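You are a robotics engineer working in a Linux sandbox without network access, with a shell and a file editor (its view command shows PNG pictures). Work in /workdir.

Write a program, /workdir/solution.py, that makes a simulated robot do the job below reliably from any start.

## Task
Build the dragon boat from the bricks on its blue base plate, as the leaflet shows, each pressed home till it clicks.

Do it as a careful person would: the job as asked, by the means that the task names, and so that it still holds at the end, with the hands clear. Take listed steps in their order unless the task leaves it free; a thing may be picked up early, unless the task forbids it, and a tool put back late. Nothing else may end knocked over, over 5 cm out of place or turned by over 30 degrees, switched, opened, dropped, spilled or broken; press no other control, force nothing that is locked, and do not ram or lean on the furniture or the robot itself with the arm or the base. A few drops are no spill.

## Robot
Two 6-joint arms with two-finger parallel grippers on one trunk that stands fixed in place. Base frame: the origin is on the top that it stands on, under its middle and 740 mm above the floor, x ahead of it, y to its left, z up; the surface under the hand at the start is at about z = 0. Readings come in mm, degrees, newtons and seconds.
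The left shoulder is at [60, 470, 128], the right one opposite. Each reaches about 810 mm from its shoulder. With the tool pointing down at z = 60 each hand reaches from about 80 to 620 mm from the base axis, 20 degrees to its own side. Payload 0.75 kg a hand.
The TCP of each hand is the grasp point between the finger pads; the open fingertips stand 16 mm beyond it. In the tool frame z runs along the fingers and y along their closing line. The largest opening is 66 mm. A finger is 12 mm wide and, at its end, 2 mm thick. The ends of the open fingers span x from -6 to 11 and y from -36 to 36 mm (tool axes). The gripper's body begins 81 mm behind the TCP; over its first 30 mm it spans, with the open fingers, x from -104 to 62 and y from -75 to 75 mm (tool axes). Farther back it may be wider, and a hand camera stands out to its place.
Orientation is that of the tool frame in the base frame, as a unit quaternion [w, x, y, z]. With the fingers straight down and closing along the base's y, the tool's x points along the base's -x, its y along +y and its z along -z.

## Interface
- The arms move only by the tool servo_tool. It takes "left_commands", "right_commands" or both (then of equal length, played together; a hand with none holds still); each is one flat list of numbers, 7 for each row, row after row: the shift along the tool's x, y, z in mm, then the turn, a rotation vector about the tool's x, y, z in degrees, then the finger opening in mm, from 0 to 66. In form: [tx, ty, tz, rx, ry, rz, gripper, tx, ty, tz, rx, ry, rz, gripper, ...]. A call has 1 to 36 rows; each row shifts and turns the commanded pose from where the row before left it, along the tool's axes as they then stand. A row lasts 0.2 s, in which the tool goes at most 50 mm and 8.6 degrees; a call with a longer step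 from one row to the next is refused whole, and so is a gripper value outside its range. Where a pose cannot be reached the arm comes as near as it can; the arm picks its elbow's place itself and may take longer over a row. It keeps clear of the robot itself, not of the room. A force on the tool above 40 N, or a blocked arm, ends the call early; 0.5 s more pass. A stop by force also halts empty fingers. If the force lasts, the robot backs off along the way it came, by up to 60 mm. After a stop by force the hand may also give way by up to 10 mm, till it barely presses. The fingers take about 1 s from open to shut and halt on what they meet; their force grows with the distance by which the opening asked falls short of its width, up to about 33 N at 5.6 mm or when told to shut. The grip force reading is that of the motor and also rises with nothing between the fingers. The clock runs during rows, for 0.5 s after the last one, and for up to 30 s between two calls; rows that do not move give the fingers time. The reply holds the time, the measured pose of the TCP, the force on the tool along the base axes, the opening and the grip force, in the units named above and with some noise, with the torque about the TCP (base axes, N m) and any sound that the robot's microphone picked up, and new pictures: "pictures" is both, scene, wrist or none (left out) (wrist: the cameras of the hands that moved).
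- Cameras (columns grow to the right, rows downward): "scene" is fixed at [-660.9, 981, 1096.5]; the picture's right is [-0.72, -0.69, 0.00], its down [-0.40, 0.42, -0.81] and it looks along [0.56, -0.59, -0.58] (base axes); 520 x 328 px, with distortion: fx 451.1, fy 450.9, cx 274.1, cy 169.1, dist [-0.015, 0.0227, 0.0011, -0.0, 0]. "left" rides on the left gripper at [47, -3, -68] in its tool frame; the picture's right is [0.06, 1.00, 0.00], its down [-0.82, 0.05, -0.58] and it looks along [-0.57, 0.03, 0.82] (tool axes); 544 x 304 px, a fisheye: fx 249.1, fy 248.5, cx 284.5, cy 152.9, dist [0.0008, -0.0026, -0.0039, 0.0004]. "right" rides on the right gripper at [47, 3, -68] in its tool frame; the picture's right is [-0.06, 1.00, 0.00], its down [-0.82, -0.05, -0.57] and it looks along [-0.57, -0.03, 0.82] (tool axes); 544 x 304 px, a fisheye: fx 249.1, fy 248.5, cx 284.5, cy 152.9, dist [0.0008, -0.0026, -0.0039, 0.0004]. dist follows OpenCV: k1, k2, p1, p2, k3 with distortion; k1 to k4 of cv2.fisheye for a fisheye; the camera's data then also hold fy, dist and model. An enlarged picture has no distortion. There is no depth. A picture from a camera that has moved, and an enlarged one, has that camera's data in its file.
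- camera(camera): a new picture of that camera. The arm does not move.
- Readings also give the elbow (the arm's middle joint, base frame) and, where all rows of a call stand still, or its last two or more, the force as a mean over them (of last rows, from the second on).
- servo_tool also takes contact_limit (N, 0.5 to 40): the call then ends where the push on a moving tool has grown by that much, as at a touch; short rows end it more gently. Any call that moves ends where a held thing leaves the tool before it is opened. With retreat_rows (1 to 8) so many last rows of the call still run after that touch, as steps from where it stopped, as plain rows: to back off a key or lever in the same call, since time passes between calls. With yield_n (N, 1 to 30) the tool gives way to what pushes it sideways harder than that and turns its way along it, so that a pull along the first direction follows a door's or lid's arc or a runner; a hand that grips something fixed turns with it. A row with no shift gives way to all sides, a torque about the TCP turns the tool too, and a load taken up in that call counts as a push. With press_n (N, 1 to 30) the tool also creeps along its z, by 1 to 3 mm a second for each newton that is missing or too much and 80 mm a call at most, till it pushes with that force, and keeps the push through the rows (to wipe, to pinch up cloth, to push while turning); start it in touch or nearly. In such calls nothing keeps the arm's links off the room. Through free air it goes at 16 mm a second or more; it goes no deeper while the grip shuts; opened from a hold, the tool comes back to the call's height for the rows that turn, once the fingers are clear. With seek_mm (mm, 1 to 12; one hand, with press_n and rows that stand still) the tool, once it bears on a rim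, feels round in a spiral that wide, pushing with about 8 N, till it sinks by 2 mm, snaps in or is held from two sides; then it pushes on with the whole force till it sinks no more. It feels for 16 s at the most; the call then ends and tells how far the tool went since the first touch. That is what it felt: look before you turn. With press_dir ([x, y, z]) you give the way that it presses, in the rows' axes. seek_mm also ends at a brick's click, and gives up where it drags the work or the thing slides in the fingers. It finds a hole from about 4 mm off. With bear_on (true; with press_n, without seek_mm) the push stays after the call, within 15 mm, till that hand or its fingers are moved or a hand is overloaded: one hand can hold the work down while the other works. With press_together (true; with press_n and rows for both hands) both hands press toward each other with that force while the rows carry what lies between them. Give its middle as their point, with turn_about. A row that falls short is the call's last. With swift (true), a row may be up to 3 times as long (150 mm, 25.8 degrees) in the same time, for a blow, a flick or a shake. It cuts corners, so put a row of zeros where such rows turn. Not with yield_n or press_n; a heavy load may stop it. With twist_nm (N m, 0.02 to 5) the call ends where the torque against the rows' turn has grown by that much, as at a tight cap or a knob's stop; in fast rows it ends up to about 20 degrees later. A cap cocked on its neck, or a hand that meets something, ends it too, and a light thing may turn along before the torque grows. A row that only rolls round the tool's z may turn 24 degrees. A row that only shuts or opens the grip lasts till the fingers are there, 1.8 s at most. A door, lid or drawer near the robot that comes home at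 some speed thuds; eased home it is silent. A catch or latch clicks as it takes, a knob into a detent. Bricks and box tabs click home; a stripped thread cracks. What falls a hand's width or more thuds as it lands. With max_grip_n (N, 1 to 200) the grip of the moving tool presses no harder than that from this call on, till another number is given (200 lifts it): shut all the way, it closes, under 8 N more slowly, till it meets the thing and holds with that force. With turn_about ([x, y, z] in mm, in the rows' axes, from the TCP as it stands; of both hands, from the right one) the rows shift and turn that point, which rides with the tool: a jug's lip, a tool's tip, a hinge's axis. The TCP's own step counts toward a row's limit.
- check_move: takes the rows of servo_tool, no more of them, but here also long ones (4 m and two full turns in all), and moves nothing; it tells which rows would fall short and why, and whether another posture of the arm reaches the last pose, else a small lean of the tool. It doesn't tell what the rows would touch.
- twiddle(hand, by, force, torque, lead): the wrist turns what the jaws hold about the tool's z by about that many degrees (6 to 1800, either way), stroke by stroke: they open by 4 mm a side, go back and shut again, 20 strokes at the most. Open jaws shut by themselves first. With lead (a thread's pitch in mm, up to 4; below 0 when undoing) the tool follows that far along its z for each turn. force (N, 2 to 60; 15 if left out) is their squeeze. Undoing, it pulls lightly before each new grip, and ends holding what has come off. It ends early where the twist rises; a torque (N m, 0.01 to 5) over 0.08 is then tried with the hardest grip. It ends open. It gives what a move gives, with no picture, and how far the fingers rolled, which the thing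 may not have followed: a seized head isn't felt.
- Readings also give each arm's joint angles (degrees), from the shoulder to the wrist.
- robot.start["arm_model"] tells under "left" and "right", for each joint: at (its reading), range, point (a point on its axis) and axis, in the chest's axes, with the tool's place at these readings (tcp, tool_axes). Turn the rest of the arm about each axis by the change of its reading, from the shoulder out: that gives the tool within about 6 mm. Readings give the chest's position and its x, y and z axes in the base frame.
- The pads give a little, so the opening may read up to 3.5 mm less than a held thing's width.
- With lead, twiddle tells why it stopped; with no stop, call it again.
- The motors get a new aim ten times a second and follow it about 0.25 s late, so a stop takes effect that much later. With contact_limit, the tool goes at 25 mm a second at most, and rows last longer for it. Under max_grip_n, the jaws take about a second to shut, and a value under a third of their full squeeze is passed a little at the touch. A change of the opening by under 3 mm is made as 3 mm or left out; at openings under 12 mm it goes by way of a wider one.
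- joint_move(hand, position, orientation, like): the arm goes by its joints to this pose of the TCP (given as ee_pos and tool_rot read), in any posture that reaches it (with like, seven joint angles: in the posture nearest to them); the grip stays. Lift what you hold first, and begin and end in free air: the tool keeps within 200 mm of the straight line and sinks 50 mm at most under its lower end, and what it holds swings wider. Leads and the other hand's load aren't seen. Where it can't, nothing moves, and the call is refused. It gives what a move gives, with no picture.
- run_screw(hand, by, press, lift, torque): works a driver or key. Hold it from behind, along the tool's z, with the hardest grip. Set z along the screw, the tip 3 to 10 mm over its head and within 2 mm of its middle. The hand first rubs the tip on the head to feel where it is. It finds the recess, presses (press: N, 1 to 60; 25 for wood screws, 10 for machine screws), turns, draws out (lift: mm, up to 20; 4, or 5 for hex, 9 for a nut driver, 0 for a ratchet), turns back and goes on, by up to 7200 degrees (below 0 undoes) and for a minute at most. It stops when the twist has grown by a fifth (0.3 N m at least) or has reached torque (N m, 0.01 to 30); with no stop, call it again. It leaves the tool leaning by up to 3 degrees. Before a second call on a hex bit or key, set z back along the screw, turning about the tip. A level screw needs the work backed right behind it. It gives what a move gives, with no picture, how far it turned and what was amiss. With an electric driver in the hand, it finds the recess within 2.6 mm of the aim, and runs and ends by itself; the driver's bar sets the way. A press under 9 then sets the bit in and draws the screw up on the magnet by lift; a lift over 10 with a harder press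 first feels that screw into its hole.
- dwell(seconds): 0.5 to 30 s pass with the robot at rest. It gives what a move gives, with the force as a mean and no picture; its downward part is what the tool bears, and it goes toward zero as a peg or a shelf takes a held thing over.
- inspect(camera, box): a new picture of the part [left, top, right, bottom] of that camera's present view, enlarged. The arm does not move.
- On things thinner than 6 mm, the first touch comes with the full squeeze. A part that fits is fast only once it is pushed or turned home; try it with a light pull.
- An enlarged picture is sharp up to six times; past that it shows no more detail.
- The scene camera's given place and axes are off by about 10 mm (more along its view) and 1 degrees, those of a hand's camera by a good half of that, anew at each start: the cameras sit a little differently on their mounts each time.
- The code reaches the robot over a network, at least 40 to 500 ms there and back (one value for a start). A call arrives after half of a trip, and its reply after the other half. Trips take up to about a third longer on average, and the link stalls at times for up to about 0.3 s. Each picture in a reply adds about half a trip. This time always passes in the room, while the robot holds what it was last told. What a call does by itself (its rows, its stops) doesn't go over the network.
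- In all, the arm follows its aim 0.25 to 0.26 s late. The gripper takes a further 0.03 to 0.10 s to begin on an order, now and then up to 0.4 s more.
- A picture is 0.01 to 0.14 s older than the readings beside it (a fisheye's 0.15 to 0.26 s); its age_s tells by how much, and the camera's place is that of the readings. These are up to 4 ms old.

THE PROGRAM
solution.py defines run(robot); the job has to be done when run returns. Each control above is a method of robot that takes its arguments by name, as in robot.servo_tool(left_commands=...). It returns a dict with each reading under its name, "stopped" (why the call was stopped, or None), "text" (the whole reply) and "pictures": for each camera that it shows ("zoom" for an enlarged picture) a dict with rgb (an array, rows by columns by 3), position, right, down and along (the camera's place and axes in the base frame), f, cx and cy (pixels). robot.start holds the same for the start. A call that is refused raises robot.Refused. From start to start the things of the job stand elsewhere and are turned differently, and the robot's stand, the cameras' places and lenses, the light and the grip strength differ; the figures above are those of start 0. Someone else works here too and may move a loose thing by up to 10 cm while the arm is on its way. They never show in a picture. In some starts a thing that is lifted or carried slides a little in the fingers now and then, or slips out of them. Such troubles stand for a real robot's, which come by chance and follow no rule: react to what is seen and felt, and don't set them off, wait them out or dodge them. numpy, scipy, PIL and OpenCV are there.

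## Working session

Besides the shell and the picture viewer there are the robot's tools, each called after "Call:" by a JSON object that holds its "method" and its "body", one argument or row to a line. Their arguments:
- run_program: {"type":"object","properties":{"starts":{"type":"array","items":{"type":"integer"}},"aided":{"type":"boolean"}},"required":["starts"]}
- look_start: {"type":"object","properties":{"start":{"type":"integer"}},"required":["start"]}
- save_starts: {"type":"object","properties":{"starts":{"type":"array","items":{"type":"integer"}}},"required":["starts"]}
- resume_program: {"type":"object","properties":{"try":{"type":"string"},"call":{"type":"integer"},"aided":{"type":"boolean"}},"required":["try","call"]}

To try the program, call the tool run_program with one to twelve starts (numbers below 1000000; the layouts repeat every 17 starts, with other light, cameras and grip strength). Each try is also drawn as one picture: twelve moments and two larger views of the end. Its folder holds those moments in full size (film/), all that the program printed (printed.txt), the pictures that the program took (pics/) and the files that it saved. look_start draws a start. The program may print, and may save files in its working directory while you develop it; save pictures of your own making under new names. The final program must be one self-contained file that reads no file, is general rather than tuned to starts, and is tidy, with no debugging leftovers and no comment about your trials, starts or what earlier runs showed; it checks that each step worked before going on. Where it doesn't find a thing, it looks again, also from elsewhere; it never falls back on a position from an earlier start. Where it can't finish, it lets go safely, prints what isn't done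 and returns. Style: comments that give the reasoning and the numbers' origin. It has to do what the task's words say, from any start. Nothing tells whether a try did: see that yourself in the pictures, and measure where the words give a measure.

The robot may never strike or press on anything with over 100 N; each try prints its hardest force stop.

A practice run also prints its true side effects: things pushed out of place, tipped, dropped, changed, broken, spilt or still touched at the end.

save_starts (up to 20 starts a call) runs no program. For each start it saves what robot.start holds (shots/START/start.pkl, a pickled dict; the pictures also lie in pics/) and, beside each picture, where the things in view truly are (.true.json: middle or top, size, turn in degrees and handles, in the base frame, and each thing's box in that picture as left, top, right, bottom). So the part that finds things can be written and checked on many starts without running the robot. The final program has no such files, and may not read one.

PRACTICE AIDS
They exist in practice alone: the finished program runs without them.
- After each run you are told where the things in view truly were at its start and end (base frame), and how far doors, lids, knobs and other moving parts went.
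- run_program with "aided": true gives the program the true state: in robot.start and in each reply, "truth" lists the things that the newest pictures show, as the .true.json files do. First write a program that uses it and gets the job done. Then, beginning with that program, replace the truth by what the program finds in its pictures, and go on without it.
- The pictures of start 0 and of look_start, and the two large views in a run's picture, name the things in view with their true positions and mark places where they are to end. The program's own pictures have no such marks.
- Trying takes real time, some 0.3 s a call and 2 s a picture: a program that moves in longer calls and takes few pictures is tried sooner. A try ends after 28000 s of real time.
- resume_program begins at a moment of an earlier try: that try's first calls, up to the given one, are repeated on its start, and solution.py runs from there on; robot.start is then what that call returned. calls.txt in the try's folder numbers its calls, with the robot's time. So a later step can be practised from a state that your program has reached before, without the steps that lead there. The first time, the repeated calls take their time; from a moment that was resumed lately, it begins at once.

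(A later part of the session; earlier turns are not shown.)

```bash
cd /workdir; grep -v "rub\|rel \[\|bear\|touch\|push" runs/028_start19/log.txt | awk '$1>=745' | cut -c1-170 | head -50; grep -v "rub\|rel \[\|bear\|touch\|push" runs/028_start33/log.txt | grep -A48 DROP | cut -c1-170
```

```text
 758     held [ 1.4  0.2 -0.3  0.4 -0.1] q 0.88 g 30.1
 759 DROP beige round brick 0.85 [244.1  40.  125.1]
 761   !! step dropped on purpose
 774 find_boat [212.8 -51.2   9.    0.4  -0.1 -69.5]
 774 search ['beige round brick'] [242.6  41.4 152. ]
 817   again beige round brick [ 447.7 -387.4   27.3] [-0.   1.  -0.1] -> None
 819   again beige round brick [ 336.8 -389.9   16.6] [-0.   1.  -0.1] -> ('beige round brick', array([ 347.1, -399.2,   11.7]), array([0. , 0.9, 0.5]))
 819   searched []
 819 carry_plate [212.2 -51.4   9.4   0.1  -0.3 -69.3] [210.   0.   9.   0.   0. -90.]
 846 find_boat [209.6   0.6   9.7   0.2  -0.  -89.8]
 846   plate [209.6   0.6   9.7   0.2  -0.  -89.8]
 846 take right beige round brick [ 346.8 -407.5    6.8] studs [0.  0.9 0.5] yaw -175 tilt 38 rel -21
 849   again beige round brick [ 347.1 -399.2   11.7] [0.  0.9 0.5] -> None
 849   !! take the beige round brick is not where it was seen
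 854 find_boat [209.8   0.6   9.6   0.3  -0.1 -89.8]
 854 search ['beige round brick'] [ 347.1 -399.2   11.7]
 859   again beige round brick [ 353.  -394.    30.2] [-0.   1.   0.1] -> None
 863   again beige round brick [ 363.1 -394.6   36.1] [-0.   1.   0.1] -> None
 867   again beige round brick [ 303.5 -393.6   12.5] [-0.   1.   0.1] -> None
 869   again beige round brick [ 276.9 -396.1   34.5] [-0.   1.   0.1] -> None
 873   again beige round brick [ 416.7 -388.5   12.8] [-0.   1.  -0.1] -> None
 875   again beige round brick [ 392.  -389.4    9.6] [-0.   1.  -0.1] -> None
 877   again beige round brick [ 339.4 -387.    31. ] [-0.   1.  -0.1] -> ('beige round brick', array([ 357.4, -398.5,   11.7]), array([0. , 0.9, 0.5]))
 877   searched []
 877 take right beige round brick [ 357.1 -406.9    7.1] studs [0.  0.9 0.5] yaw 114 tilt 38 rel -24
 879   again beige round brick [ 357.4 -398.5   11.7] [0.  0.9 0.5] -> None
 879   !! take the beige round brick is not where it was seen
 885 find_boat [210.    0.4   9.2   0.2  -0.2 -89.8]
 885 search ['beige round brick'] [ 357.4 -398.5   11.7]
 890   again beige round brick [ 354.4 -394.5   34.1] [-0.   1.   0.1] -> ('beige round brick', array([ 365.3, -387.3,   17.7]), array([-0. ,  0.9, -0.4]))
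 890   searched []
 890 take left beige round brick [369.8 153.9  10.7] studs [-0.  0.  1.] yaw 92 tilt -1 rel -0
 904     held [-0.8  0.2 -0.3 -0.2 -0.1] q 0.71 g 30.1
 904 press left beige round brick
 916    send servo_tool t2093 ['heard: click']
 920   BUILT 14 [-0.  -0.1  0.   0.1 -0.   0. ] fast 14 t2099 0.95
 920 take right beige round brick [ 365.5 -396.2   21.4] studs [-0.   0.9 -0.4] yaw -4 tilt 38 rel -75
 924   again beige round brick [ 365.3 -387.3   17.7] [-0.   0.9 -0.4] -> None
 924   !! take the beige round brick is not where it was seen
 928 find_boat [210.4   0.1   9.    0.3  -0.2 -89.9]
 928 search ['beige round brick'] [ 365.3 -387.3   17.7]
 935   again beige round brick [ 359.6 -388.3   29.5] [-0.   1.  -0.1] -> None
 937   again beige round brick [ 360.6 -389.    20.2] [-0.   1.  -0.1] -> None
 943   again beige round brick [ 347.  -392.3   37.3] [-0.1  1.   0.2] -> ('beige round brick', array([ 329.4, -388.4,   16.2]), array([-0. ,  0.9, -0.4]))
 943   searched []
 943 take right beige round brick [ 329.5 -397.3   20.1] studs [-0.   0.9 -0.4] yaw 46 tilt 38 rel -76
 946   again beige round brick [ 329.4 -388.4   16.2] [-0.   0.9 -0.4] -> None
 946   !! take the beige round brick is not where it was seen
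 951 find_boat [210.3  -0.2   9.6   0.3  -0.2 -90. ]
 951 search ['beige round brick'] [ 329.4 -388.4   16.2]
 602 DROP brown 2x6 plate 0.7 [245.8 -77.9  99.3]
 604   !! step dropped on purpose
 609 find_boat [196.3 -40.9   8.9   0.2  -0.1 -90. ]
 609 search ['brown 2x6 plate'] [244.1 -79.  126.3]
 611   searched []
 611 take right brown 2x6 plate [239.2 -67.9  36.5] studs [0.5 0.  0.8] yaw -171 tilt 30 rel -3
 620     held [ 0.4  0.1 -0.1 -2.2 -0.1] q 0.88 g 30.7
 620 press right brown 2x6 plate
 632    send servo_tool t1590 ['heard: click']
 639   BUILT 8 [-0.   0.1 -0.1 -0.1  0.   0.1] fast 8 t1603 0.94
 639 take left green 2x2 brick [308.4  -6.1   7.5] studs [-0. -0.  1.] yaw -90 tilt 0 rel -0
 655     held [ 0.3 -0.3  0.6  0.2 -0.1] q 0.82 g 30.4
 655 press left green 2x2 brick
 668    send servo_tool t1672 ['heard: click']
 673   BUILT 9 [ 0.1 -0.   0.2  0.1 -0.4 -0.1] fast 9 t1681 0.94
 673 take left white 2x2 brick [217.2 306.5   9.9] studs [-0. -0.  1.] yaw -49 tilt 0 rel -0
 692     held [-0.6 -0.3  0.9 -0.3 -0.1] q 0.89 g 30.4
 692 press left white 2x2 brick
 706    send servo_tool t1752 ['heard: click']
 710   BUILT 10 [-0.  -0.   0.3 -0.1 -0.2 -0.2] fast 10 t1759 0.88
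 710 take left white 2x2 brick [402.9 154.5  11.1] studs [-0. -0.  1.] yaw 29 tilt -0 rel -0
 724     held [-0.3  0.3 -1.4 -0.3  0.2] q 0.88 g 30.4
 724 put_down left white 2x2 brick
 724    spot [285.9   9.9   9.1] lean 0 -> 0
 732 take right white 2x2 brick [288.4   7.5  10.3] studs [-0. -0.  1.] yaw -120 tilt -0 rel -0
 748     held [ 0.4  0.   0.6  0.3 -0.1] q 0.78 g 30.4
 748 press right white 2x2 brick
 763    send servo_tool t1878 ['heard: click']
 767   BUILT 11 [ 0.1  0.1  0.7 -0.4  0.2  0.1] fast 11 t1885 0.89
 767 take right green 2x2 brick [430.4 -85.9   8.1] studs [-0. -0.  1.] yaw 90 tilt -0 rel -0
 784     held [ 0.5 -0.   0.7 -0.4  0.3] q 0.85 g 30.4
 784 press right green 2x2 brick
 795    send servo_tool t1946 ['heard: click']
 799   BUILT 12 [ 0.1  0.  -0.5  0.1  0.1 -0.4] fast 12 t1952 0.87
 799 take left green 2x2 slope [151.5 123.   -1.6] studs [-0.2 -0.   1. ] yaw -60 tilt -5 rel -0
 804   again green 2x2 slope [149.4 122.8   7.8] [-0.2 -0.   1. ] -> ('green 2x2 slope', array([145.3, 135.7,  16. ]), array([-0.3,  0. ,  0.9]))
 804   !! take the green 2x2 slope looks otherwise from close by
 810 find_boat [196.7 -44.5   9.    0.2  -0.  -89.6]
 810 take left green 2x2 slope [148.3 135.7   6.9] studs [-0.3  0.   0.9] yaw 117 tilt 0 rel 9
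 813   again green 2x2 slope [145.3 135.7  16. ] [-0.3  0.   0.9] -> ('green 2x3 slope', array([141.7, 142.7,  14.3]), array([-0.3,  0. ,  1. ]))
 813   !! take the green 2x2 slope looks otherwise from close by
 818 find_boat [197.  -44.6   9.    0.3  -0.1 -89.5]
 818 search ['green 2x2 slope'] None
 839   searched []
 839 take left green 2x2 slope [148.6 134.8   7. ] studs [-0.3 -0.   0.9] yaw 118 tilt 0 rel 9
 843   again green 2x2 slope [145.5 134.7  16.1] [-0.3 -0.   0.9] -> ('green 2x3 slope', array([141.7, 142.4,  13.8]), array([-0.3,  0. ,  1. ]))
 843   !! take the green 2x2 slope looks otherwise from close by
 849 find_boat [197.1 -44.7   8.9   0.3  -0.1 -89.5]
 849 search ['green 2x2 slope'] None
```

```bash
cd /workdir; wc -l dev/src/*
```

```text
    74 dev/src/10_geom.py
   187 dev/src/20_shapes.py
   127 dev/src/30_vision.py
   132 dev/src/35_recognise.py
   109 dev/src/36_toppled.py
   281 dev/src/40_arm.py
    50 dev/src/50_calibrate.py
   221 dev/src/60_scene.py
   229 dev/src/70_plan.py
   536 dev/src/80_builder.py
    12 dev/src/90_run.py
  1958 total
```

```bash
cd /workdir; cat dev/src/10_geom* dev/src/20_shapes*
```

```text
import copy
import itertools

import cv2
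import numpy as np
from scipy.ndimage import binary_fill_holes
from scipy.optimize import least_squares
from scipy.spatial.transform import Rotation


# ---------------------------------------------------------------- rigid poses
# A pose is a 4x4 matrix; lengths are mm, and angles degrees unless said otherwise.

def pose(rotation=np.eye(3), position=(0, 0, 0)):
    T = np.eye(4)
    T[:3, :3], T[:3, 3] = rotation, position
    return T


def shift(x=0.0, y=0.0, z=0.0):
    return pose(position=(x, y, z))


def turn(x=0.0, y=0.0, z=0.0):
    return pose(Rotation.from_rotvec([x, y, z], degrees=True).as_matrix())


def nudge(v):
    """The pose of a six-vector: shift, then rotation vector."""
    return shift(*v[:3]) @ turn(*v[3:])


def six(T):
    """The six-vector of a pose."""
    return np.r_[T[:3, 3], Rotation.from_matrix(T[:3, :3]).as_rotvec(degrees=True)]


def inverse(T):
    return pose(T[:3, :3].T, -T[:3, :3].T @ T[:3, 3])


def apply(T, points):
    return np.asarray(points, float) @ T[:3, :3].T + T[:3, 3]


def unit(v):
    return v / (np.linalg.norm(v, axis=-1, keepdims=True) + 1e-12)


def norm(v):
    return np.linalg.norm(v, axis=-1)


def wrap(angle):
    return (angle + 180) % 360 - 180


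def heading(T):
    return np.degrees(np.arctan2(T[1, 0], T[0, 0]))


def lean(T):
    """Angle between a pose's z and the vertical."""
    return np.degrees(np.arccos(np.clip(T[2, 2], -1, 1)))


def flat(x, y, z, yaw):
    return shift(x, y, z) @ turn(z=yaw)


def off_by(T, goal):
    """How far a pose is from its goal. A degree counts as a millimetre, as it moves the end of a long
    brick nearly that much; height matters less."""
    return norm(six(inverse(goal) @ T) * [1, 1, 0.6, 1, 1, 1])
# ---------------------------------------------------------------- bricks
# Sizes as measured in enlarged hand-camera pictures.
PITCH, BRICK_H, PLATE_H = 16.0, 19.25, 6.45
STUD_H, STUD_R, HOLE_R = 4.3, 4.62, 2.93
WALL, TUBE_RADII = 2.9, (4.7, 6.55)     # of the hollow underside
SEAM = 0.25         # each wall stands this much inside the stud grid
SLOPE_LIP = 6.5     # height of a sloped brick's low end
UP, SIDEWAYS = np.array([0.0, 0, 1]), ((1, 0, 0), (-1, 0, 0), (0, 1, 0), (0, -1, 0))
RING = np.array([turn(z=angle)[:3, 0] for angle in np.arange(14) * 360 / 14])     # points round a unit circle


class Shape:
    """Convex solids and studs, with points along all the edges that a picture may show.

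    Each edge point has a direction and the normals of its two faces. Points on the rim of
    a stud, a tube or the hollow underside also have `bright`, the way to the rim's lit top,
    which is lighter than what lies deeper; on other edges it is zero.
    """
    FIELDS = ('points', 'along', 'face_a', 'face_b', 'bright')

    def __init__(self):
        self.solids, self.studs, self.corners = [], np.zeros((0, 3)), np.zeros((0, 3))
        for field in self.FIELDS:
            setattr(self, field, np.zeros((0, 3)))

    def add_points(self, *columns):
        for field, column in zip(self.FIELDS, columns):
            setattr(self, field, np.vstack([getattr(self, field), np.broadcast_to(column, columns[0].shape)]))

    def add_edge(self, a, b, face_a, face_b, bright=(0, 0, 0)):
        count = max(1, int(norm(b - a) / 2.5))
        share = (np.arange(count)[:, None] + 0.5) / count
        self.add_points(a + share * (b - a), unit(b - a), face_a, face_b, bright)

    def add_prism(self, outline, sweep):
        """The solid that a convex outline sweeps out."""
        outline, sweep = np.array(outline, float), np.array(sweep, float)
        axis, ahead = unit(sweep), np.roll(outline, -1, axis=0)
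        walls = unit(np.cross(ahead - outline, axis))
        walls *= np.sign((outline[0] - outline.mean(0)) @ walls[0])
        for a, b, wall, before in zip(outline, ahead, walls, np.roll(walls, 1, axis=0)):
            self.add_edge(a, b, wall, -axis)
            self.add_edge(a + sweep, b + sweep, wall, axis)
            self.add_edge(a, a + sweep, wall, before)
        normals = np.vstack([walls, -axis, axis])
        anchors = np.vstack([outline, outline[0], outline[0] + sweep])
        self.solids.append((normals, (normals * anchors).sum(1)))
        self.corners = np.vstack([self.corners, outline, outline + sweep])

    def add_rim(self, middle, radii, facing):
        for radius, bright in zip(radii, (RING, -RING)):
            self.add_points(middle + radius * RING, np.cross(UP, RING), facing, facing, bright)

    def add_stud(self, top, may_topple):
        self.add_rim(top, (HOLE_R, STUD_R), UP)
        if may_topple:
            # Seen from the side or from behind, the rounded rim is an outline; these normals face only such views.
            rim = top + (STUD_R - 0.4) * RING - 0.2 * UP
            self.add_points(rim, np.cross(UP, RING), unit(RING - 1.5 * UP), -UP, 0 * UP)
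        self.studs = np.vstack([self.studs, top])

    def add_hollow(self, outline, tubes):
        """What shows from below: the walls' inner edge, given anticlockwise, and the tubes."""
        for a, b in zip(outline, np.roll(outline, -1, axis=0)):
            self.add_edge(a, b, -UP, -UP, unit(np.cross(b - a, UP)))
        for x in tubes:
            self.add_rim([x, 0, 0], TUBE_RADII, -UP)

    def add(self, other, T):
        R = T[:3, :3]
        self.add_points(apply(T, other.points), *(getattr(other, f) @ R.T for f in self.FIELDS[1:]))
        self.solids += [(n @ R.T, d + n @ R.T @ T[:3, 3]) for n, d in other.solids]
        self.studs = np.vstack([self.studs, apply(T, other.studs)])
        self.corners = np.vstack([self.corners, apply(T, other.corners)])
        return self

    @property
    def extremes(self):
        """Points whose hull takes in the whole shape, with its studs."""
        return np.vstack([self.corners, *(self.studs + STUD_R * np.array(way) for way in SIDEWAYS)])

    @property
    def outline(self):
        """The edge points, less those on rims."""
        return self.points[~self.bright.any(1)]

    def holds(self, point):
        """Whether the point lies in one of the solids."""
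        return any(np.all(normals @ point < offsets + 2 * SEAM) for normals, offsets in self.solids)

    def hides(self, points, eye):
        """Which of the points (in this shape's frame) it hides from the eye."""
        hidden = np.zeros(len(points), bool)
        rays = eye - points
        for normals, offsets in self.solids:
            # Shrunk by 0.15 mm, so that a solid does not hide its own edges.
            room, rate = offsets - 0.15 - points @ normals.T, rays @ normals.T
            cross = room / np.where(np.abs(rate) < 1e-9, 1e-9, rate)
            enter = np.where(rate < 0, cross, 0).max(1)
            leave = np.where(rate >= 0, cross, 1).min(1)
            hidden |= np.maximum(enter, 0) < np.minimum(leave, 1)
        if len(self.studs):
            rays = unit(rays)
            to_stud = self.studs - [0, 0, STUD_H / 2] - points[:, None]
            depth = np.einsum('psk,pk->ps', to_stud, rays)
            near = (to_stud ** 2).sum(2) - depth ** 2 < (STUD_R + 0.6) ** 2
            hidden |= (near & (depth > 0) & (to_stud[..., 2] > -STUD_H / 2 + 0.5)).any(1)
        return hidden


class Kind(Shape):
    """One sort of part. Its origin is the middle of its underside; x runs along its columns.

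    A sloped brick has its studs in the first column and falls off toward +x.
    """

    def __init__(self, name, colour, columns, rows=2, height=BRICK_H, form='box'):
        super().__init__()
        self.name, self.colour, self.columns, self.form, self.height = name, colour, columns, form, height
        self.half = np.array([columns, rows]) * PITCH / 2 - SEAM
        x, y = self.half
        if form == 'round':
            angle = np.linspace(0, 2 * np.pi, 24, endpoint=False)
            foot = np.c_[np.cos(angle), np.sin(angle), 0 * angle] * x / np.cos(angle[1] / 2)
            self.add_prism(foot, (0, 0, height))
        else:
            foot = np.array([(x, y, 0), (-x, y, 0), (-x, -y, 0), (x, -y, 0)])
            top = [(x, SLOPE_LIP), (PITCH - SEAM - x, height)] if form == 'slope' else [(x, height)]
            self.add_prism([(a, -y, z) for a, z in [(-x, 0), (x, 0), *top, (-x, height)]], (0, 2 * y, 0))
        for i, j in itertools.product(range(1 if form == 'slope' else columns), range(rows)):
            top = np.array([(i - (columns - 1) / 2) * PITCH, (j - (rows - 1) / 2) * PITCH, height + STUD_H])
            self.add_stud(top, may_topple=rows == 2)
        if rows == 2:
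            self.add_hollow(foot * [1 - WALL / x, 1 - WALL / y, 1], (np.arange(1, columns) - columns / 2) * PITCH)
        # The turns about z that leave it looking the same.
        self.turns = (0,) if form == 'slope' else (0, 90, 180, 270) if columns == rows else (0, 180)


class Part:
    """A part with its pose: in the base frame while it lies loose, in the tool frame while it is held.
    `doubts` counts the pictures in a row that did not show it so in the hand."""

    def __init__(self, kind, T):
        self.kind, self.T, self.doubts = kind, T, 0

    @property
    def middle(self):
        return apply(self.T, [0, 0, self.kind.height / 2])

    def clashes(self, other):
        """Whether the two take up the same room, and so are one brick. The slimmest is 16 mm wide."""
        return norm(self.middle - other.middle) < 14 or any(
            a.kind.holds(apply(inverse(a.T), b.middle)) for a, b in ((self, other), (other, self)))


BASE = Kind('blue base plate', 'blue', 14, 6, PLATE_H)
RED4, RED3, RED2 = (Kind(f'red 2x{n} brick', 'red', n) for n in (4, 3, 2))
YELLOW = Kind('yellow 2x4 brick', 'yellow', 4)
BROWN = Kind('brown 2x6 plate', 'brown', 6, height=PLATE_H)
GREEN = Kind('green 2x2 brick', 'green', 2)
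WHITE = Kind('white 2x2 brick', 'white', 2)
ROUND = Kind('beige round brick', 'beige', 2, form='round')
SLOPE2, SLOPE3 = (Kind(f'green 2x{n} slope', 'green', n, form='slope') for n in (2, 3))
ORANGE = Kind('orange 1x2 brick', 'orange', 1)
KINDS = (RED4, RED3, RED2, YELLOW, BROWN, GREEN, WHITE, ROUND, SLOPE2, SLOPE3, ORANGE)

# The leaflet's steps 2 to 9: each brick with the first of the plate's 14 columns that it covers.
# All stand on the two middle rows, but the brown oars lie crosswise. The head is at +x.
LEAFLET = ((RED4, 2), (RED2, 6), (RED4, 8),
           (YELLOW, 1), (YELLOW, 5), (YELLOW, 9),
           (BROWN, 4), (BROWN, 7),
           (GREEN, 1), (WHITE, 4), (WHITE, 7), (GREEN, 11),
           (SLOPE2, 1), (ROUND, 4), (ROUND, 7), (GREEN, 11),
           (ORANGE, 1), (RED3, 11),
           (SLOPE3, 11),
           (ORANGE, 11))


def leaflet_slots():
    """Each brick with its pose in the plate's frame."""
    tops, slots = np.full(BASE.columns, PLATE_H), []
    for kind, first in LEAFLET:
        width, yaw = (2, 90) if kind is BROWN else (kind.columns, 0)
        level = tops[first:first + width].max()
        tops[first:first + width] = level + kind.height
        slots.append((kind, flat((first + (width - BASE.columns) / 2) * PITCH, 0, level, yaw)))
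    return slots
```

```bash
cd /workdir; cat dev/src/30_vision* dev/src/35_rec* dev/src/36_top*
```

```text
# ---------------------------------------------------------------- pictures

def camera_pose(shot):
    u, _, vt = np.linalg.svd(np.stack([shot['right'], shot['down'], shot['along']], 1))
    return pose(u @ vt, shot['position'])


class Picture:
    """An enlarged (pinhole) picture. `eye` is the camera's pose in the base frame."""

    def __init__(self, shot):
        self.rgb, self.f = shot['rgb'], shot['f']
        self.centre = np.array([shot['cx'], shot['cy']])
        self.eye = camera_pose(shot)
        # Channel 3 is the brightness. Edges are weighed against these levels, so that they are as
        # strong in the hand's shadow as in full light; the added floor keeps dark grain down.
        rgb = cv2.GaussianBlur(self.rgb.astype(np.float32), (0, 0), 0.6)
        self.levels = np.dstack([rgb + 40, rgb.sum(2) + 60])
        self.free = np.zeros(self.rgb.shape[:2], np.uint8)
        self.free[3:-3, 3:-3] = 1

    def project(self, points):
        """Pixels of points given in the camera's frame."""
        return points[..., :2] / np.maximum(points[..., 2:], 1e-3) * self.f + self.centre

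    def pixels(self, points):
        """Pixels of points given in the base frame."""
        return self.project(apply(inverse(self.eye), points))

    def on_level(self, pixels, height):
        """Where the pixels' rays meet a level plane; very flat rays are cut short."""
        rays = unit(np.c_[(np.asarray(pixels) - self.centre) / self.f, np.ones(len(pixels))] @ self.eye[:3, :3].T)
        return self.eye[:3, 3] + rays * (height - self.eye[2, 3]) / np.minimum(rays[:, 2:], -0.5)

    def cover(self, points):
        """Marks what a convex thing (points in the camera's frame) covers as not free."""
        hull = cv2.convexHull(np.clip(self.project(points), -9000, 9000).astype(np.int32))
        self.free = cv2.fillConvexPoly(self.free.copy(), hull, 0)
        cv2.polylines(self.free, [hull], True, 0, 7)

    def shows(self, points):
        return (self.sample(self.free, self.project(points), cv2.INTER_NEAREST) > 0) & (points[..., 2] > 10)

    @staticmethod
    def sample(image, pixels, how=cv2.INTER_LINEAR):
        shape, pixels = pixels.shape[:-1], pixels.reshape(-1, 2).astype(np.float32)
        count, width = len(pixels), 1024     # cv2.remap limits each side of its maps
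        pixels = np.vstack([pixels, np.zeros((width - count % width, 2), np.float32)]).reshape(-1, width, 2)
        values = cv2.remap(image, pixels, None, how, borderMode=cv2.BORDER_REPLICATE).reshape(-1, *image.shape[2:])
        return values[:count].reshape(*shape, *image.shape[2:])


def visible_edges(picture, shape, T):
    """Indices of the edge points that show when the shape is at T in the camera's frame."""
    eye = inverse(T)[:3, 3]
    index = np.flatnonzero(picture.shows(apply(T, shape.points)))
    rays = unit(eye - shape.points[index])
    a, b = shape.face_a[index], shape.face_b[index]
    facing_a, facing_b = (a * rays).sum(1), (b * rays).sum(1)
    rim = shape.bright[index].any(1)
    blunt = ((a * b).sum(1) > 0.95) & (np.minimum(facing_a, facing_b) > 0)
    index = index[np.where(rim, facing_a > 0.3, (np.maximum(facing_a, facing_b) > 0.1) & ~blunt)]
    return index[~shape.hides(shape.points[index], eye)]


def find_edges(picture, shape, T, index, reach):
    """Looks across each edge point, `reach` mm either way, for the edge in the picture.

    Returns the points in the camera's frame, the edges' normals in the picture, how far
    along them the edge was found (pixels) and how strong it is (0 to 1).
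    """
    points = apply(T, shape.points[index])
    pixels = picture.project(points)

    def pixel_step(directions):
        return picture.project(points + 0.1 * directions[index] @ T[:3, :3].T) - pixels

    along = unit(pixel_step(shape.along))
    across = along[:, ::-1] * [1, -1]
    side = np.sign((pixel_step(shape.bright) * across).sum(1)) * shape.bright[index].any(1)
    span = max(1.5, reach * picture.f / np.median(points[:, 2]))
    steps = np.arange(-int(2 * span) - 3, int(2 * span) + 4) / 2
    line = pixels[:, None] + steps[:, None] * across[:, None]
    profile = sum(picture.sample(picture.levels, line + k * along[:, None]) for k in (-1, 0, 1)) / 3
    slope = (profile[:, 4:] - profile[:, :-4]) / 2 / profile.mean(1, keepdims=True)
    steps = steps[2:-2]
    strength = np.where(side[:, None] != 0, slope[..., 3] * side[:, None], norm(slope[..., :3]) / 1.7)
    left, middle, right = strength[:, :-2], strength[:, 1:-1], strength[:, 2:]
    # Of several edges in reach, a strong and near one wins.
    merit = np.where((middle >= left) & (middle > right) & (middle > 0), middle, 0)
    merit = merit / (merit + 0.03) * np.exp(-0.7 * (steps[1:-1] / span) ** 2)
    rows, best = np.arange(len(index)), merit.argmax(1)
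    l, m, r = left[rows, best], middle[rows, best], right[rows, best]
    offset = steps[1:-1][best] + np.clip(0.25 * (r - l) / (2 * m - l - r + 1e-9), -0.25, 0.25)
    return points, across, offset, np.where(merit[rows, best] > 0, m ** 2 / (m ** 2 + 0.012 ** 2), 0)


def fit(picture, shape, T, spread, reaches=(2.5, 1.5, 1.0, 0.7, 0.5), prior=None):
    """Moves the shape from T (camera's frame) until its edges lie on those of the picture.

    `spread` says how far it may be from `prior` (T if none), in mm and degrees along its
    own axes. Returns the pose and the share of its visible edge points that found an edge.
    """
    prior = T if prior is None else prior
    stiffness = np.diag(1 / np.asarray(spread, float) ** 2)
    index = visible_edges(picture, shape, T)
    for number, reach in enumerate(reaches):
        if number == 2:
            index = visible_edges(picture, shape, T)
        if len(index) < 12:
            return T, 0.0
        points, across, offset, strength = find_edges(picture, shape, T, index, reach)
        # Rows: how far (mm, across the line of sight) each edge moves with the six-vector.
        pull = np.c_[across, -(across * points[:, :2]).sum(1) / points[:, 2]] @ T[:3, :3]
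        rows = np.c_[pull, np.radians(np.cross(shape.points[index], pull))]
        gap = offset * points[:, 2] / picture.f
        step, off_prior = np.zeros(6), six(inverse(prior) @ T)
        for width in (reach, reach / 2, reach / 3, reach / 3):
            # Neighbouring points err together, so each counts as good to 0.3 mm only.
            weight = strength / (1 + ((gap - rows @ step) / width) ** 2) ** 2 / 0.3 ** 2
            step = np.linalg.solve(rows.T @ (rows * weight[:, None]) + stiffness,
                                   rows.T @ (weight * gap) - stiffness @ off_prior)
        T = T @ nudge(step)
    near = np.abs(gap - rows @ step) < np.maximum(0.3, 0.7 * points[:, 2] / picture.f)
    return T, float(np.mean(strength * near))




# ---------------------------------------------------------------- recognising parts
MAT = 9.0       # height of the mat's top


def stud_marks(picture, height):
    """Points of a level plane where the picture shows a stud's rim: light between a darker hole and wall."""
    scale, size = 2.0, len(picture.rgb) - 1     # pixels a mm in the view from straight above
    border = picture.on_level([(u, v) for u in (0, size / 2, size) for v in (0, size / 2, size)], height)[:, :2]
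    low, high = border.min(0), border.max(0)
    plane = np.array([[1 / scale, 0, low[0]], [0, 1 / scale, low[1]], [0, 0, height], [0, 0, 1]])
    lens = np.array([[picture.f, 0, picture.centre[0]], [0, picture.f, picture.centre[1]], [0, 0, 1]])
    above = cv2.warpPerspective(np.log(picture.levels[..., 3]), lens @ inverse(picture.eye)[:3] @ plane,
                                tuple(int(v) for v in (high - low) * scale), borderMode=cv2.BORDER_REPLICATE,
                                flags=cv2.INTER_LINEAR | cv2.WARP_INVERSE_MAP)
    slopes = [cv2.Sobel(above, cv2.CV_32F, *order) * scale / 8 for order in ((1, 0), (0, 1))]
    steepness = np.hypot(*slopes) + 0.05
    y, x = np.mgrid[-12:13, -12:13] / scale
    radius = np.hypot(x, y) + 1e-9
    inner, outer = (np.exp(-0.5 * ((radius - r) / 0.4) ** 2) for r in (HOLE_R, STUD_R))
    ring = (inner / inner.sum() - outer / outer.sum()) / 2
    score = sum(cv2.filter2D(slope / steepness, -1, ring * along / radius) for slope, along in zip(slopes, (x, y)))
    v, u = np.nonzero((score == cv2.dilate(score, np.ones((27, 27)))) & (score > 0.35))
    marks = np.c_[low + np.c_[u, v] / scale, np.full(len(u), height)]
    return marks[picture.shows(apply(inverse(picture.eye), marks))]


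# Ranges of hue (degrees), saturation and value. They overlap, for the light varies; shape decides.
COLOURS = {'red': ((-25, 13), (0.45, 1), (0.15, 2)), 'orange': ((13, 37), (0.4, 1), (0.5, 2)),
           'brown': ((12, 37), (0.3, 1), (0.1, 0.7)), 'yellow': ((33, 65), (0.38, 1), (0.4, 2)),
           'beige': ((20, 100), (0.08, 0.5), (0.45, 2)), 'white': ((-60, 300), (0, 0.22), (0.5, 2)),
           'green': ((95, 170), (0.3, 1), (0.08, 2)), 'blue': ((195, 250), (0.4, 1), (0.1, 2)),
           'grey': ((-60, 300), (0, 0.22), (0.15, 2))}


def has_colour(rgb, name):
    """Which of the RGB values may be of that colour; the lamps' warm cast is taken out first."""
    hsv = cv2.cvtColor((rgb / [275, 255, 235]).astype(np.float32).reshape(1, -1, 3), cv2.COLOR_RGB2HSV)[0]
    hsv[:, 0] = (hsv[:, 0] + 60) % 360 - 60
    low, high = np.array(COLOURS[name]).T
    return np.all((hsv >= low) & (hsv <= high), axis=1).reshape(rgb.shape[:-1])


def stud_grids(marks):
    """Groups marks that stand on one grid. Yields each group as {(column, row): index}."""
    left = set(range(len(marks)))
    gaps = norm(marks[:, None] - marks)
    for a, b in sorted(np.argwhere(np.abs(gaps - PITCH) < 3), key=lambda pair: abs(gaps[tuple(pair)] - PITCH)):
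        if a not in left or b not in left:
            continue
        step = (marks[b] - marks[a])[:2]
        grid, todo = {(0, 0): a}, [(0, 0)]
        left.remove(a)
        while todo:
            i, j = todo.pop()
            for di, dj in ((1, 0), (-1, 0), (0, 1), (0, -1)):
                misses = norm(marks[:, :2] - marks[grid[i, j], :2] - di * step - dj * step[::-1] * [-1, 1])
                best = misses.argmin()
                if misses[best] < 4.5 and best in left and (i + di, j + dj) not in grid:
                    grid[i + di, j + dj] = best
                    left.remove(best)
                    todo.append((i + di, j + dj))
        yield grid


def matches(kind, grid):
    """The ways to lay a kind's studs on a grid of marks, as (studs, indices of their marks)."""
    cells = np.round((kind.studs[:, :2] - kind.studs[0, :2]) / PITCH).astype(int)
    ways = []
    for quarter in range(4 // len(kind.turns)):
        turned = np.round(cells @ turn(z=90 * quarter)[:2, :2].T).astype(int)
        for offset in {tuple(np.array(mark) - cell) for mark in grid for cell in turned}:
            ways.append([(n, grid[key]) for n, key in enumerate(map(tuple, turned + offset)) if key in grid])
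    most = max(map(len, ways))
    if most < max(2, len(cells) / 2, len(grid) / 3 + 0.1):    # glare may hide half of the studs
        return []
    return [(kind.studs[[n for n, _ in way]], [index for _, index in way]) for way in ways if len(way) == most]


def pose_from_studs(picture, studs, pixels, floor):
    """The pose (base frame) of a part at about the height `floor` whose studs show at those pixels."""
    seen = picture.on_level(pixels, floor + studs[0, 2])
    a, b = ((p - p.mean(0)) @ [1, 1j, 0] for p in (studs, seen))
    level = shift(*seen.mean(0)) @ turn(z=np.angle((b * a.conj()).sum(), deg=True))
    studs, middle = studs - studs.mean(0), studs.mean(0)

    def misses(v):      # a mark is good to 0.6 pixels; the part may stand 10 mm and 10 degrees off the level
        return np.r_[(picture.pixels(apply(level @ nudge(v), studs)) - pixels).ravel() / 0.6, v / 10]

    return level @ nudge(least_squares(misses, np.zeros(6)).x) @ shift(*-middle)


def fit_in_place(picture, shape, T, spread, **options):
    """`fit` for a pose in the base frame."""
    T, quality = fit(picture, shape, inverse(picture.eye) @ T, spread, **options)
    return picture.eye @ T, quality


def in_view(picture, kind, T):
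    """The share of a part's outline that the picture takes in."""
    return picture.shows(apply(inverse(picture.eye) @ T, kind.outline)).mean()


def rim_colours(picture, marks):
    """The colours round each mark's rim."""
    return picture.sample(picture.rgb, picture.pixels(marks[:, None] + RING * (HOLE_R + STUD_R) / 2))


def recognise(picture, kinds, floor=MAT, known=np.zeros((0, 3))):
    """The upright parts of those kinds that the picture shows whole, as (kind, pose, quality).

    They are sought at about the height `floor`; the studs at the points `known` are passed over.
    """
    height = floor + np.mean([kind.studs[0, 2] for kind in kinds])
    marks = stud_marks(picture, height)
    marks = marks[np.all(norm(marks[:, None] - picture.on_level(picture.pixels(known), height)) > 2.5, axis=1)]
    found = []
    for grid in stud_grids(marks):
        rgb = np.median(rim_colours(picture, marks[list(grid.values())]), (0, 1))
        tried = []
        for kind in kinds:
            for studs, indices in matches(kind, grid) if has_colour(rgb, kind.colour) else []:
                T = pose_from_studs(picture, studs, picture.pixels(marks[indices]), floor)
                T, quality = fit_in_place(picture, kind, T, (10, 10, 10, 10, 10, 10))
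                # Studs left over speak against a kind: the end of a long brick fits a short one quite well.
                tried.append((quality - 0.3 * (1 - len(studs) / len(grid)), kind, T, quality))
        if tried:
            _, kind, T, quality = max(tried, key=lambda entry: entry[0])
            if quality > 0.5 and in_view(picture, kind, T) > (0.8 if kind is BASE else 0.93):
                found.append((kind, T, quality))
    return found


# ---------------------------------------------------------------- bricks that do not stand upright

def edge_map(picture):
    """The picture's edges as complex numbers: their strength (0 to 1), and twice the angle of their
    normal, so that light-to-dark and dark-to-light are alike."""
    levels = np.log(picture.levels[..., :3])
    du, dv = (cv2.Sobel(levels, cv2.CV_32F, *order) / 8 for order in ((1, 0), (0, 1)))
    doubled = ((du + 1j * dv) ** 2).mean(2)
    return doubled / (np.abs(doubled) + 0.02 ** 2) * picture.free


def blur(values, sigma):
    return cv2.GaussianBlur(values.real, (0, 0), sigma) + 1j * cv2.GaussianBlur(values.imag, (0, 0), sigma)


def grown(mask, pixels):
    return cv2.dilate(mask.astype(np.uint8), np.ones((2 * pixels + 1,) * 2)) > 0


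def outline_mask(picture, kind, T):
    """The pixels that a part at that pose (base frame) covers."""
    mask = np.zeros_like(picture.free)
    stud = np.vstack([RING * STUD_R, RING * STUD_R - [0, 0, STUD_H]])
    for points in (kind.corners, *(top + stud for top in kind.studs)):
        hull = cv2.convexHull(np.clip(picture.pixels(apply(T, points)), -9000, 9000).round().astype(np.int32))
        cv2.fillConvexPoly(mask, hull, 1)
    return mask > 0


def likeness(picture, mask, scale):
    """How much more (-1 to 1) each pixel's tint is like that within the mask than like any found round it,
    beyond a stud's height. `scale` is in pixels a mm."""
    rgb = picture.levels[..., :3] - 30
    tint = rgb / rgb.sum(2, keepdims=True)
    around = tint[grown(mask, int(9 * scale)) & ~grown(mask, int(6 * scale))]
    own = norm(tint - np.median(tint[mask], 0))
    other = np.min([norm(tint - sample) for sample in around[::len(around) // 40 + 1]], 0)
    return (other - own) / (other + own + 0.03) * picture.free


def strays(edges, kind, scale):
    """Pixels round which edges run in more than one direction, as a brick's do and a wood grain's or the
    mat's do not; the likeliest first. `scale` is in pixels a mm."""
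    cornered = cv2.GaussianBlur(np.abs(edges), (0, 0), 9 * scale) - np.abs(blur(edges, 9 * scale))
    # Spread over the brick's length, its two ends and all between them make one peak.
    cornered = cv2.GaussianBlur(cornered * (cornered > 0.04), (0, 0), 0.6 * kind.half[0] * scale)
    v, u = np.nonzero((cornered == cv2.dilate(cornered, np.ones((int(36 * scale),) * 2))) & (cornered > 0.01))
    return np.c_[u, v][np.argsort(-cornered[v, u])]


def sides(kind, count=160):
    """Attitudes that turn each side of a part toward -z, about 16 degrees apart; like sides are left out."""
    steps = np.arange(count) + 0.5
    polar, azimuth = np.degrees(np.arccos(1 - 2 * steps / count)), steps * 137.5 % 360   # a Fibonacci spiral
    return [turn(y=180 - p) @ turn(z=-a) for p, a in zip(polar, azimuth) if a < 360 / len(kind.turns)]


def rough_poses(picture, kind, edges, point, count=24):
    """The poses (camera's frame) within 20 mm of a point at which the kind's edges meet most of those given."""
    sight = pose(Rotation.align_vectors([point], [[0, 0, 1]])[0].as_matrix(), point)
    scale, size = picture.f / point[2], len(edges)
    shifts = np.round(np.mgrid[-20:21:2, -20:21:2].reshape(2, -1).T * scale).astype(int)
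    edges = np.pad(blur(edges, 1.1 * scale), size).ravel()
    rolls = np.array([turn(z=a) for a in range(0, 360, 10)])
    found = []
    for side in sides(kind):
        poses = sight @ rolls @ side @ shift(z=-kind.height / 2)
        index = visible_edges(picture, kind, poses[0])
        index = index[~kind.bright[index].any(1) | (index % 3 == 0)][::2]
        here, ahead = (picture.project(points @ poses[:, :3, :3].transpose(0, 2, 1) + poses[:, None, :3, 3])
                       for points in (kind.points[index], (kind.points + 0.1 * kind.along)[index]))
        cells = (np.clip(here, -size / 2, 1.5 * size).round().astype(int) + size) @ [1, 3 * size]
        normals = -(unit(ahead - here) @ [1, -1j]) ** 2
        # An edge that is not there counts against a pose, or the side with most edges would always win.
        scores = (edges[cells[:, None] + (shifts @ [1, 3 * size])[:, None]] @ normals[..., None])[..., 0].real
        scores -= 0.15 * len(index)
        for roll in np.argsort(-scores.max(1))[:3]:
            found.append((scores[roll].max(), shift(*shifts[scores[roll].argmax()] / scale) @ poses[roll]))
    return [T for _, T in sorted(found, key=lambda entry: -entry[0])[:count]]


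def match_anyhow(picture, kinds, edges, colour, points, known=None):
    """The likeliest part of those kinds that lies in any attitude near one of the points, and its quality.

    The first kind is the one expected, perhaps at a `known` pose, and wins a tie. `colour` marks the
    pixels that may be its own.
    """
    camera, found = inverse(picture.eye), []
    guesses = [(kind, T) for kind, point in itertools.product(kinds, points)
               for T in rough_poses(picture, kind, edges, apply(camera, point))]
    for kind, T in guesses + ([] if known is None else [(kinds[0], camera @ known)]):
        T, quality = fit(picture, kind, T, (10,) * 6, (2.5, 2, 1.5, 1.0, 0.7, 0.5))
        part, index = Part(kind, picture.eye @ T), visible_edges(picture, kind, T)
        # Seen edge-on, a thin plate is hardly more than two straight lines, and those are easily met.
        edge_on = kind is BROWN and not kind.bright[index].any()
        if quality > (0.78 if edge_on else 0.63) and in_view(picture, kind, part.T) > 0.9:
            mask = outline_mask(picture, kind, part.T)
            # A wrong pose finds up to 45 % of its edges by chance; what it finds beyond that counts.
            merit = (quality - 0.45) * len(index) * (1.15 if kind is kinds[0] else 1)
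            if colour[mask].mean() > 0.5:
                found.append((merit, part, quality, mask, picture.f / T[2, 3]))
    if not found:
        return None, 0
    # Edges alone hardly tell at which end the studs are; the area of its colour that a pose takes in does.
    *_, mask, scale = max(found, key=lambda entry: entry[0])
    own = likeness(picture, mask, scale)
    return max(found, key=lambda entry: entry[0] + 0.25 * own[entry[3]].sum() / scale ** 2)[1:3]
```

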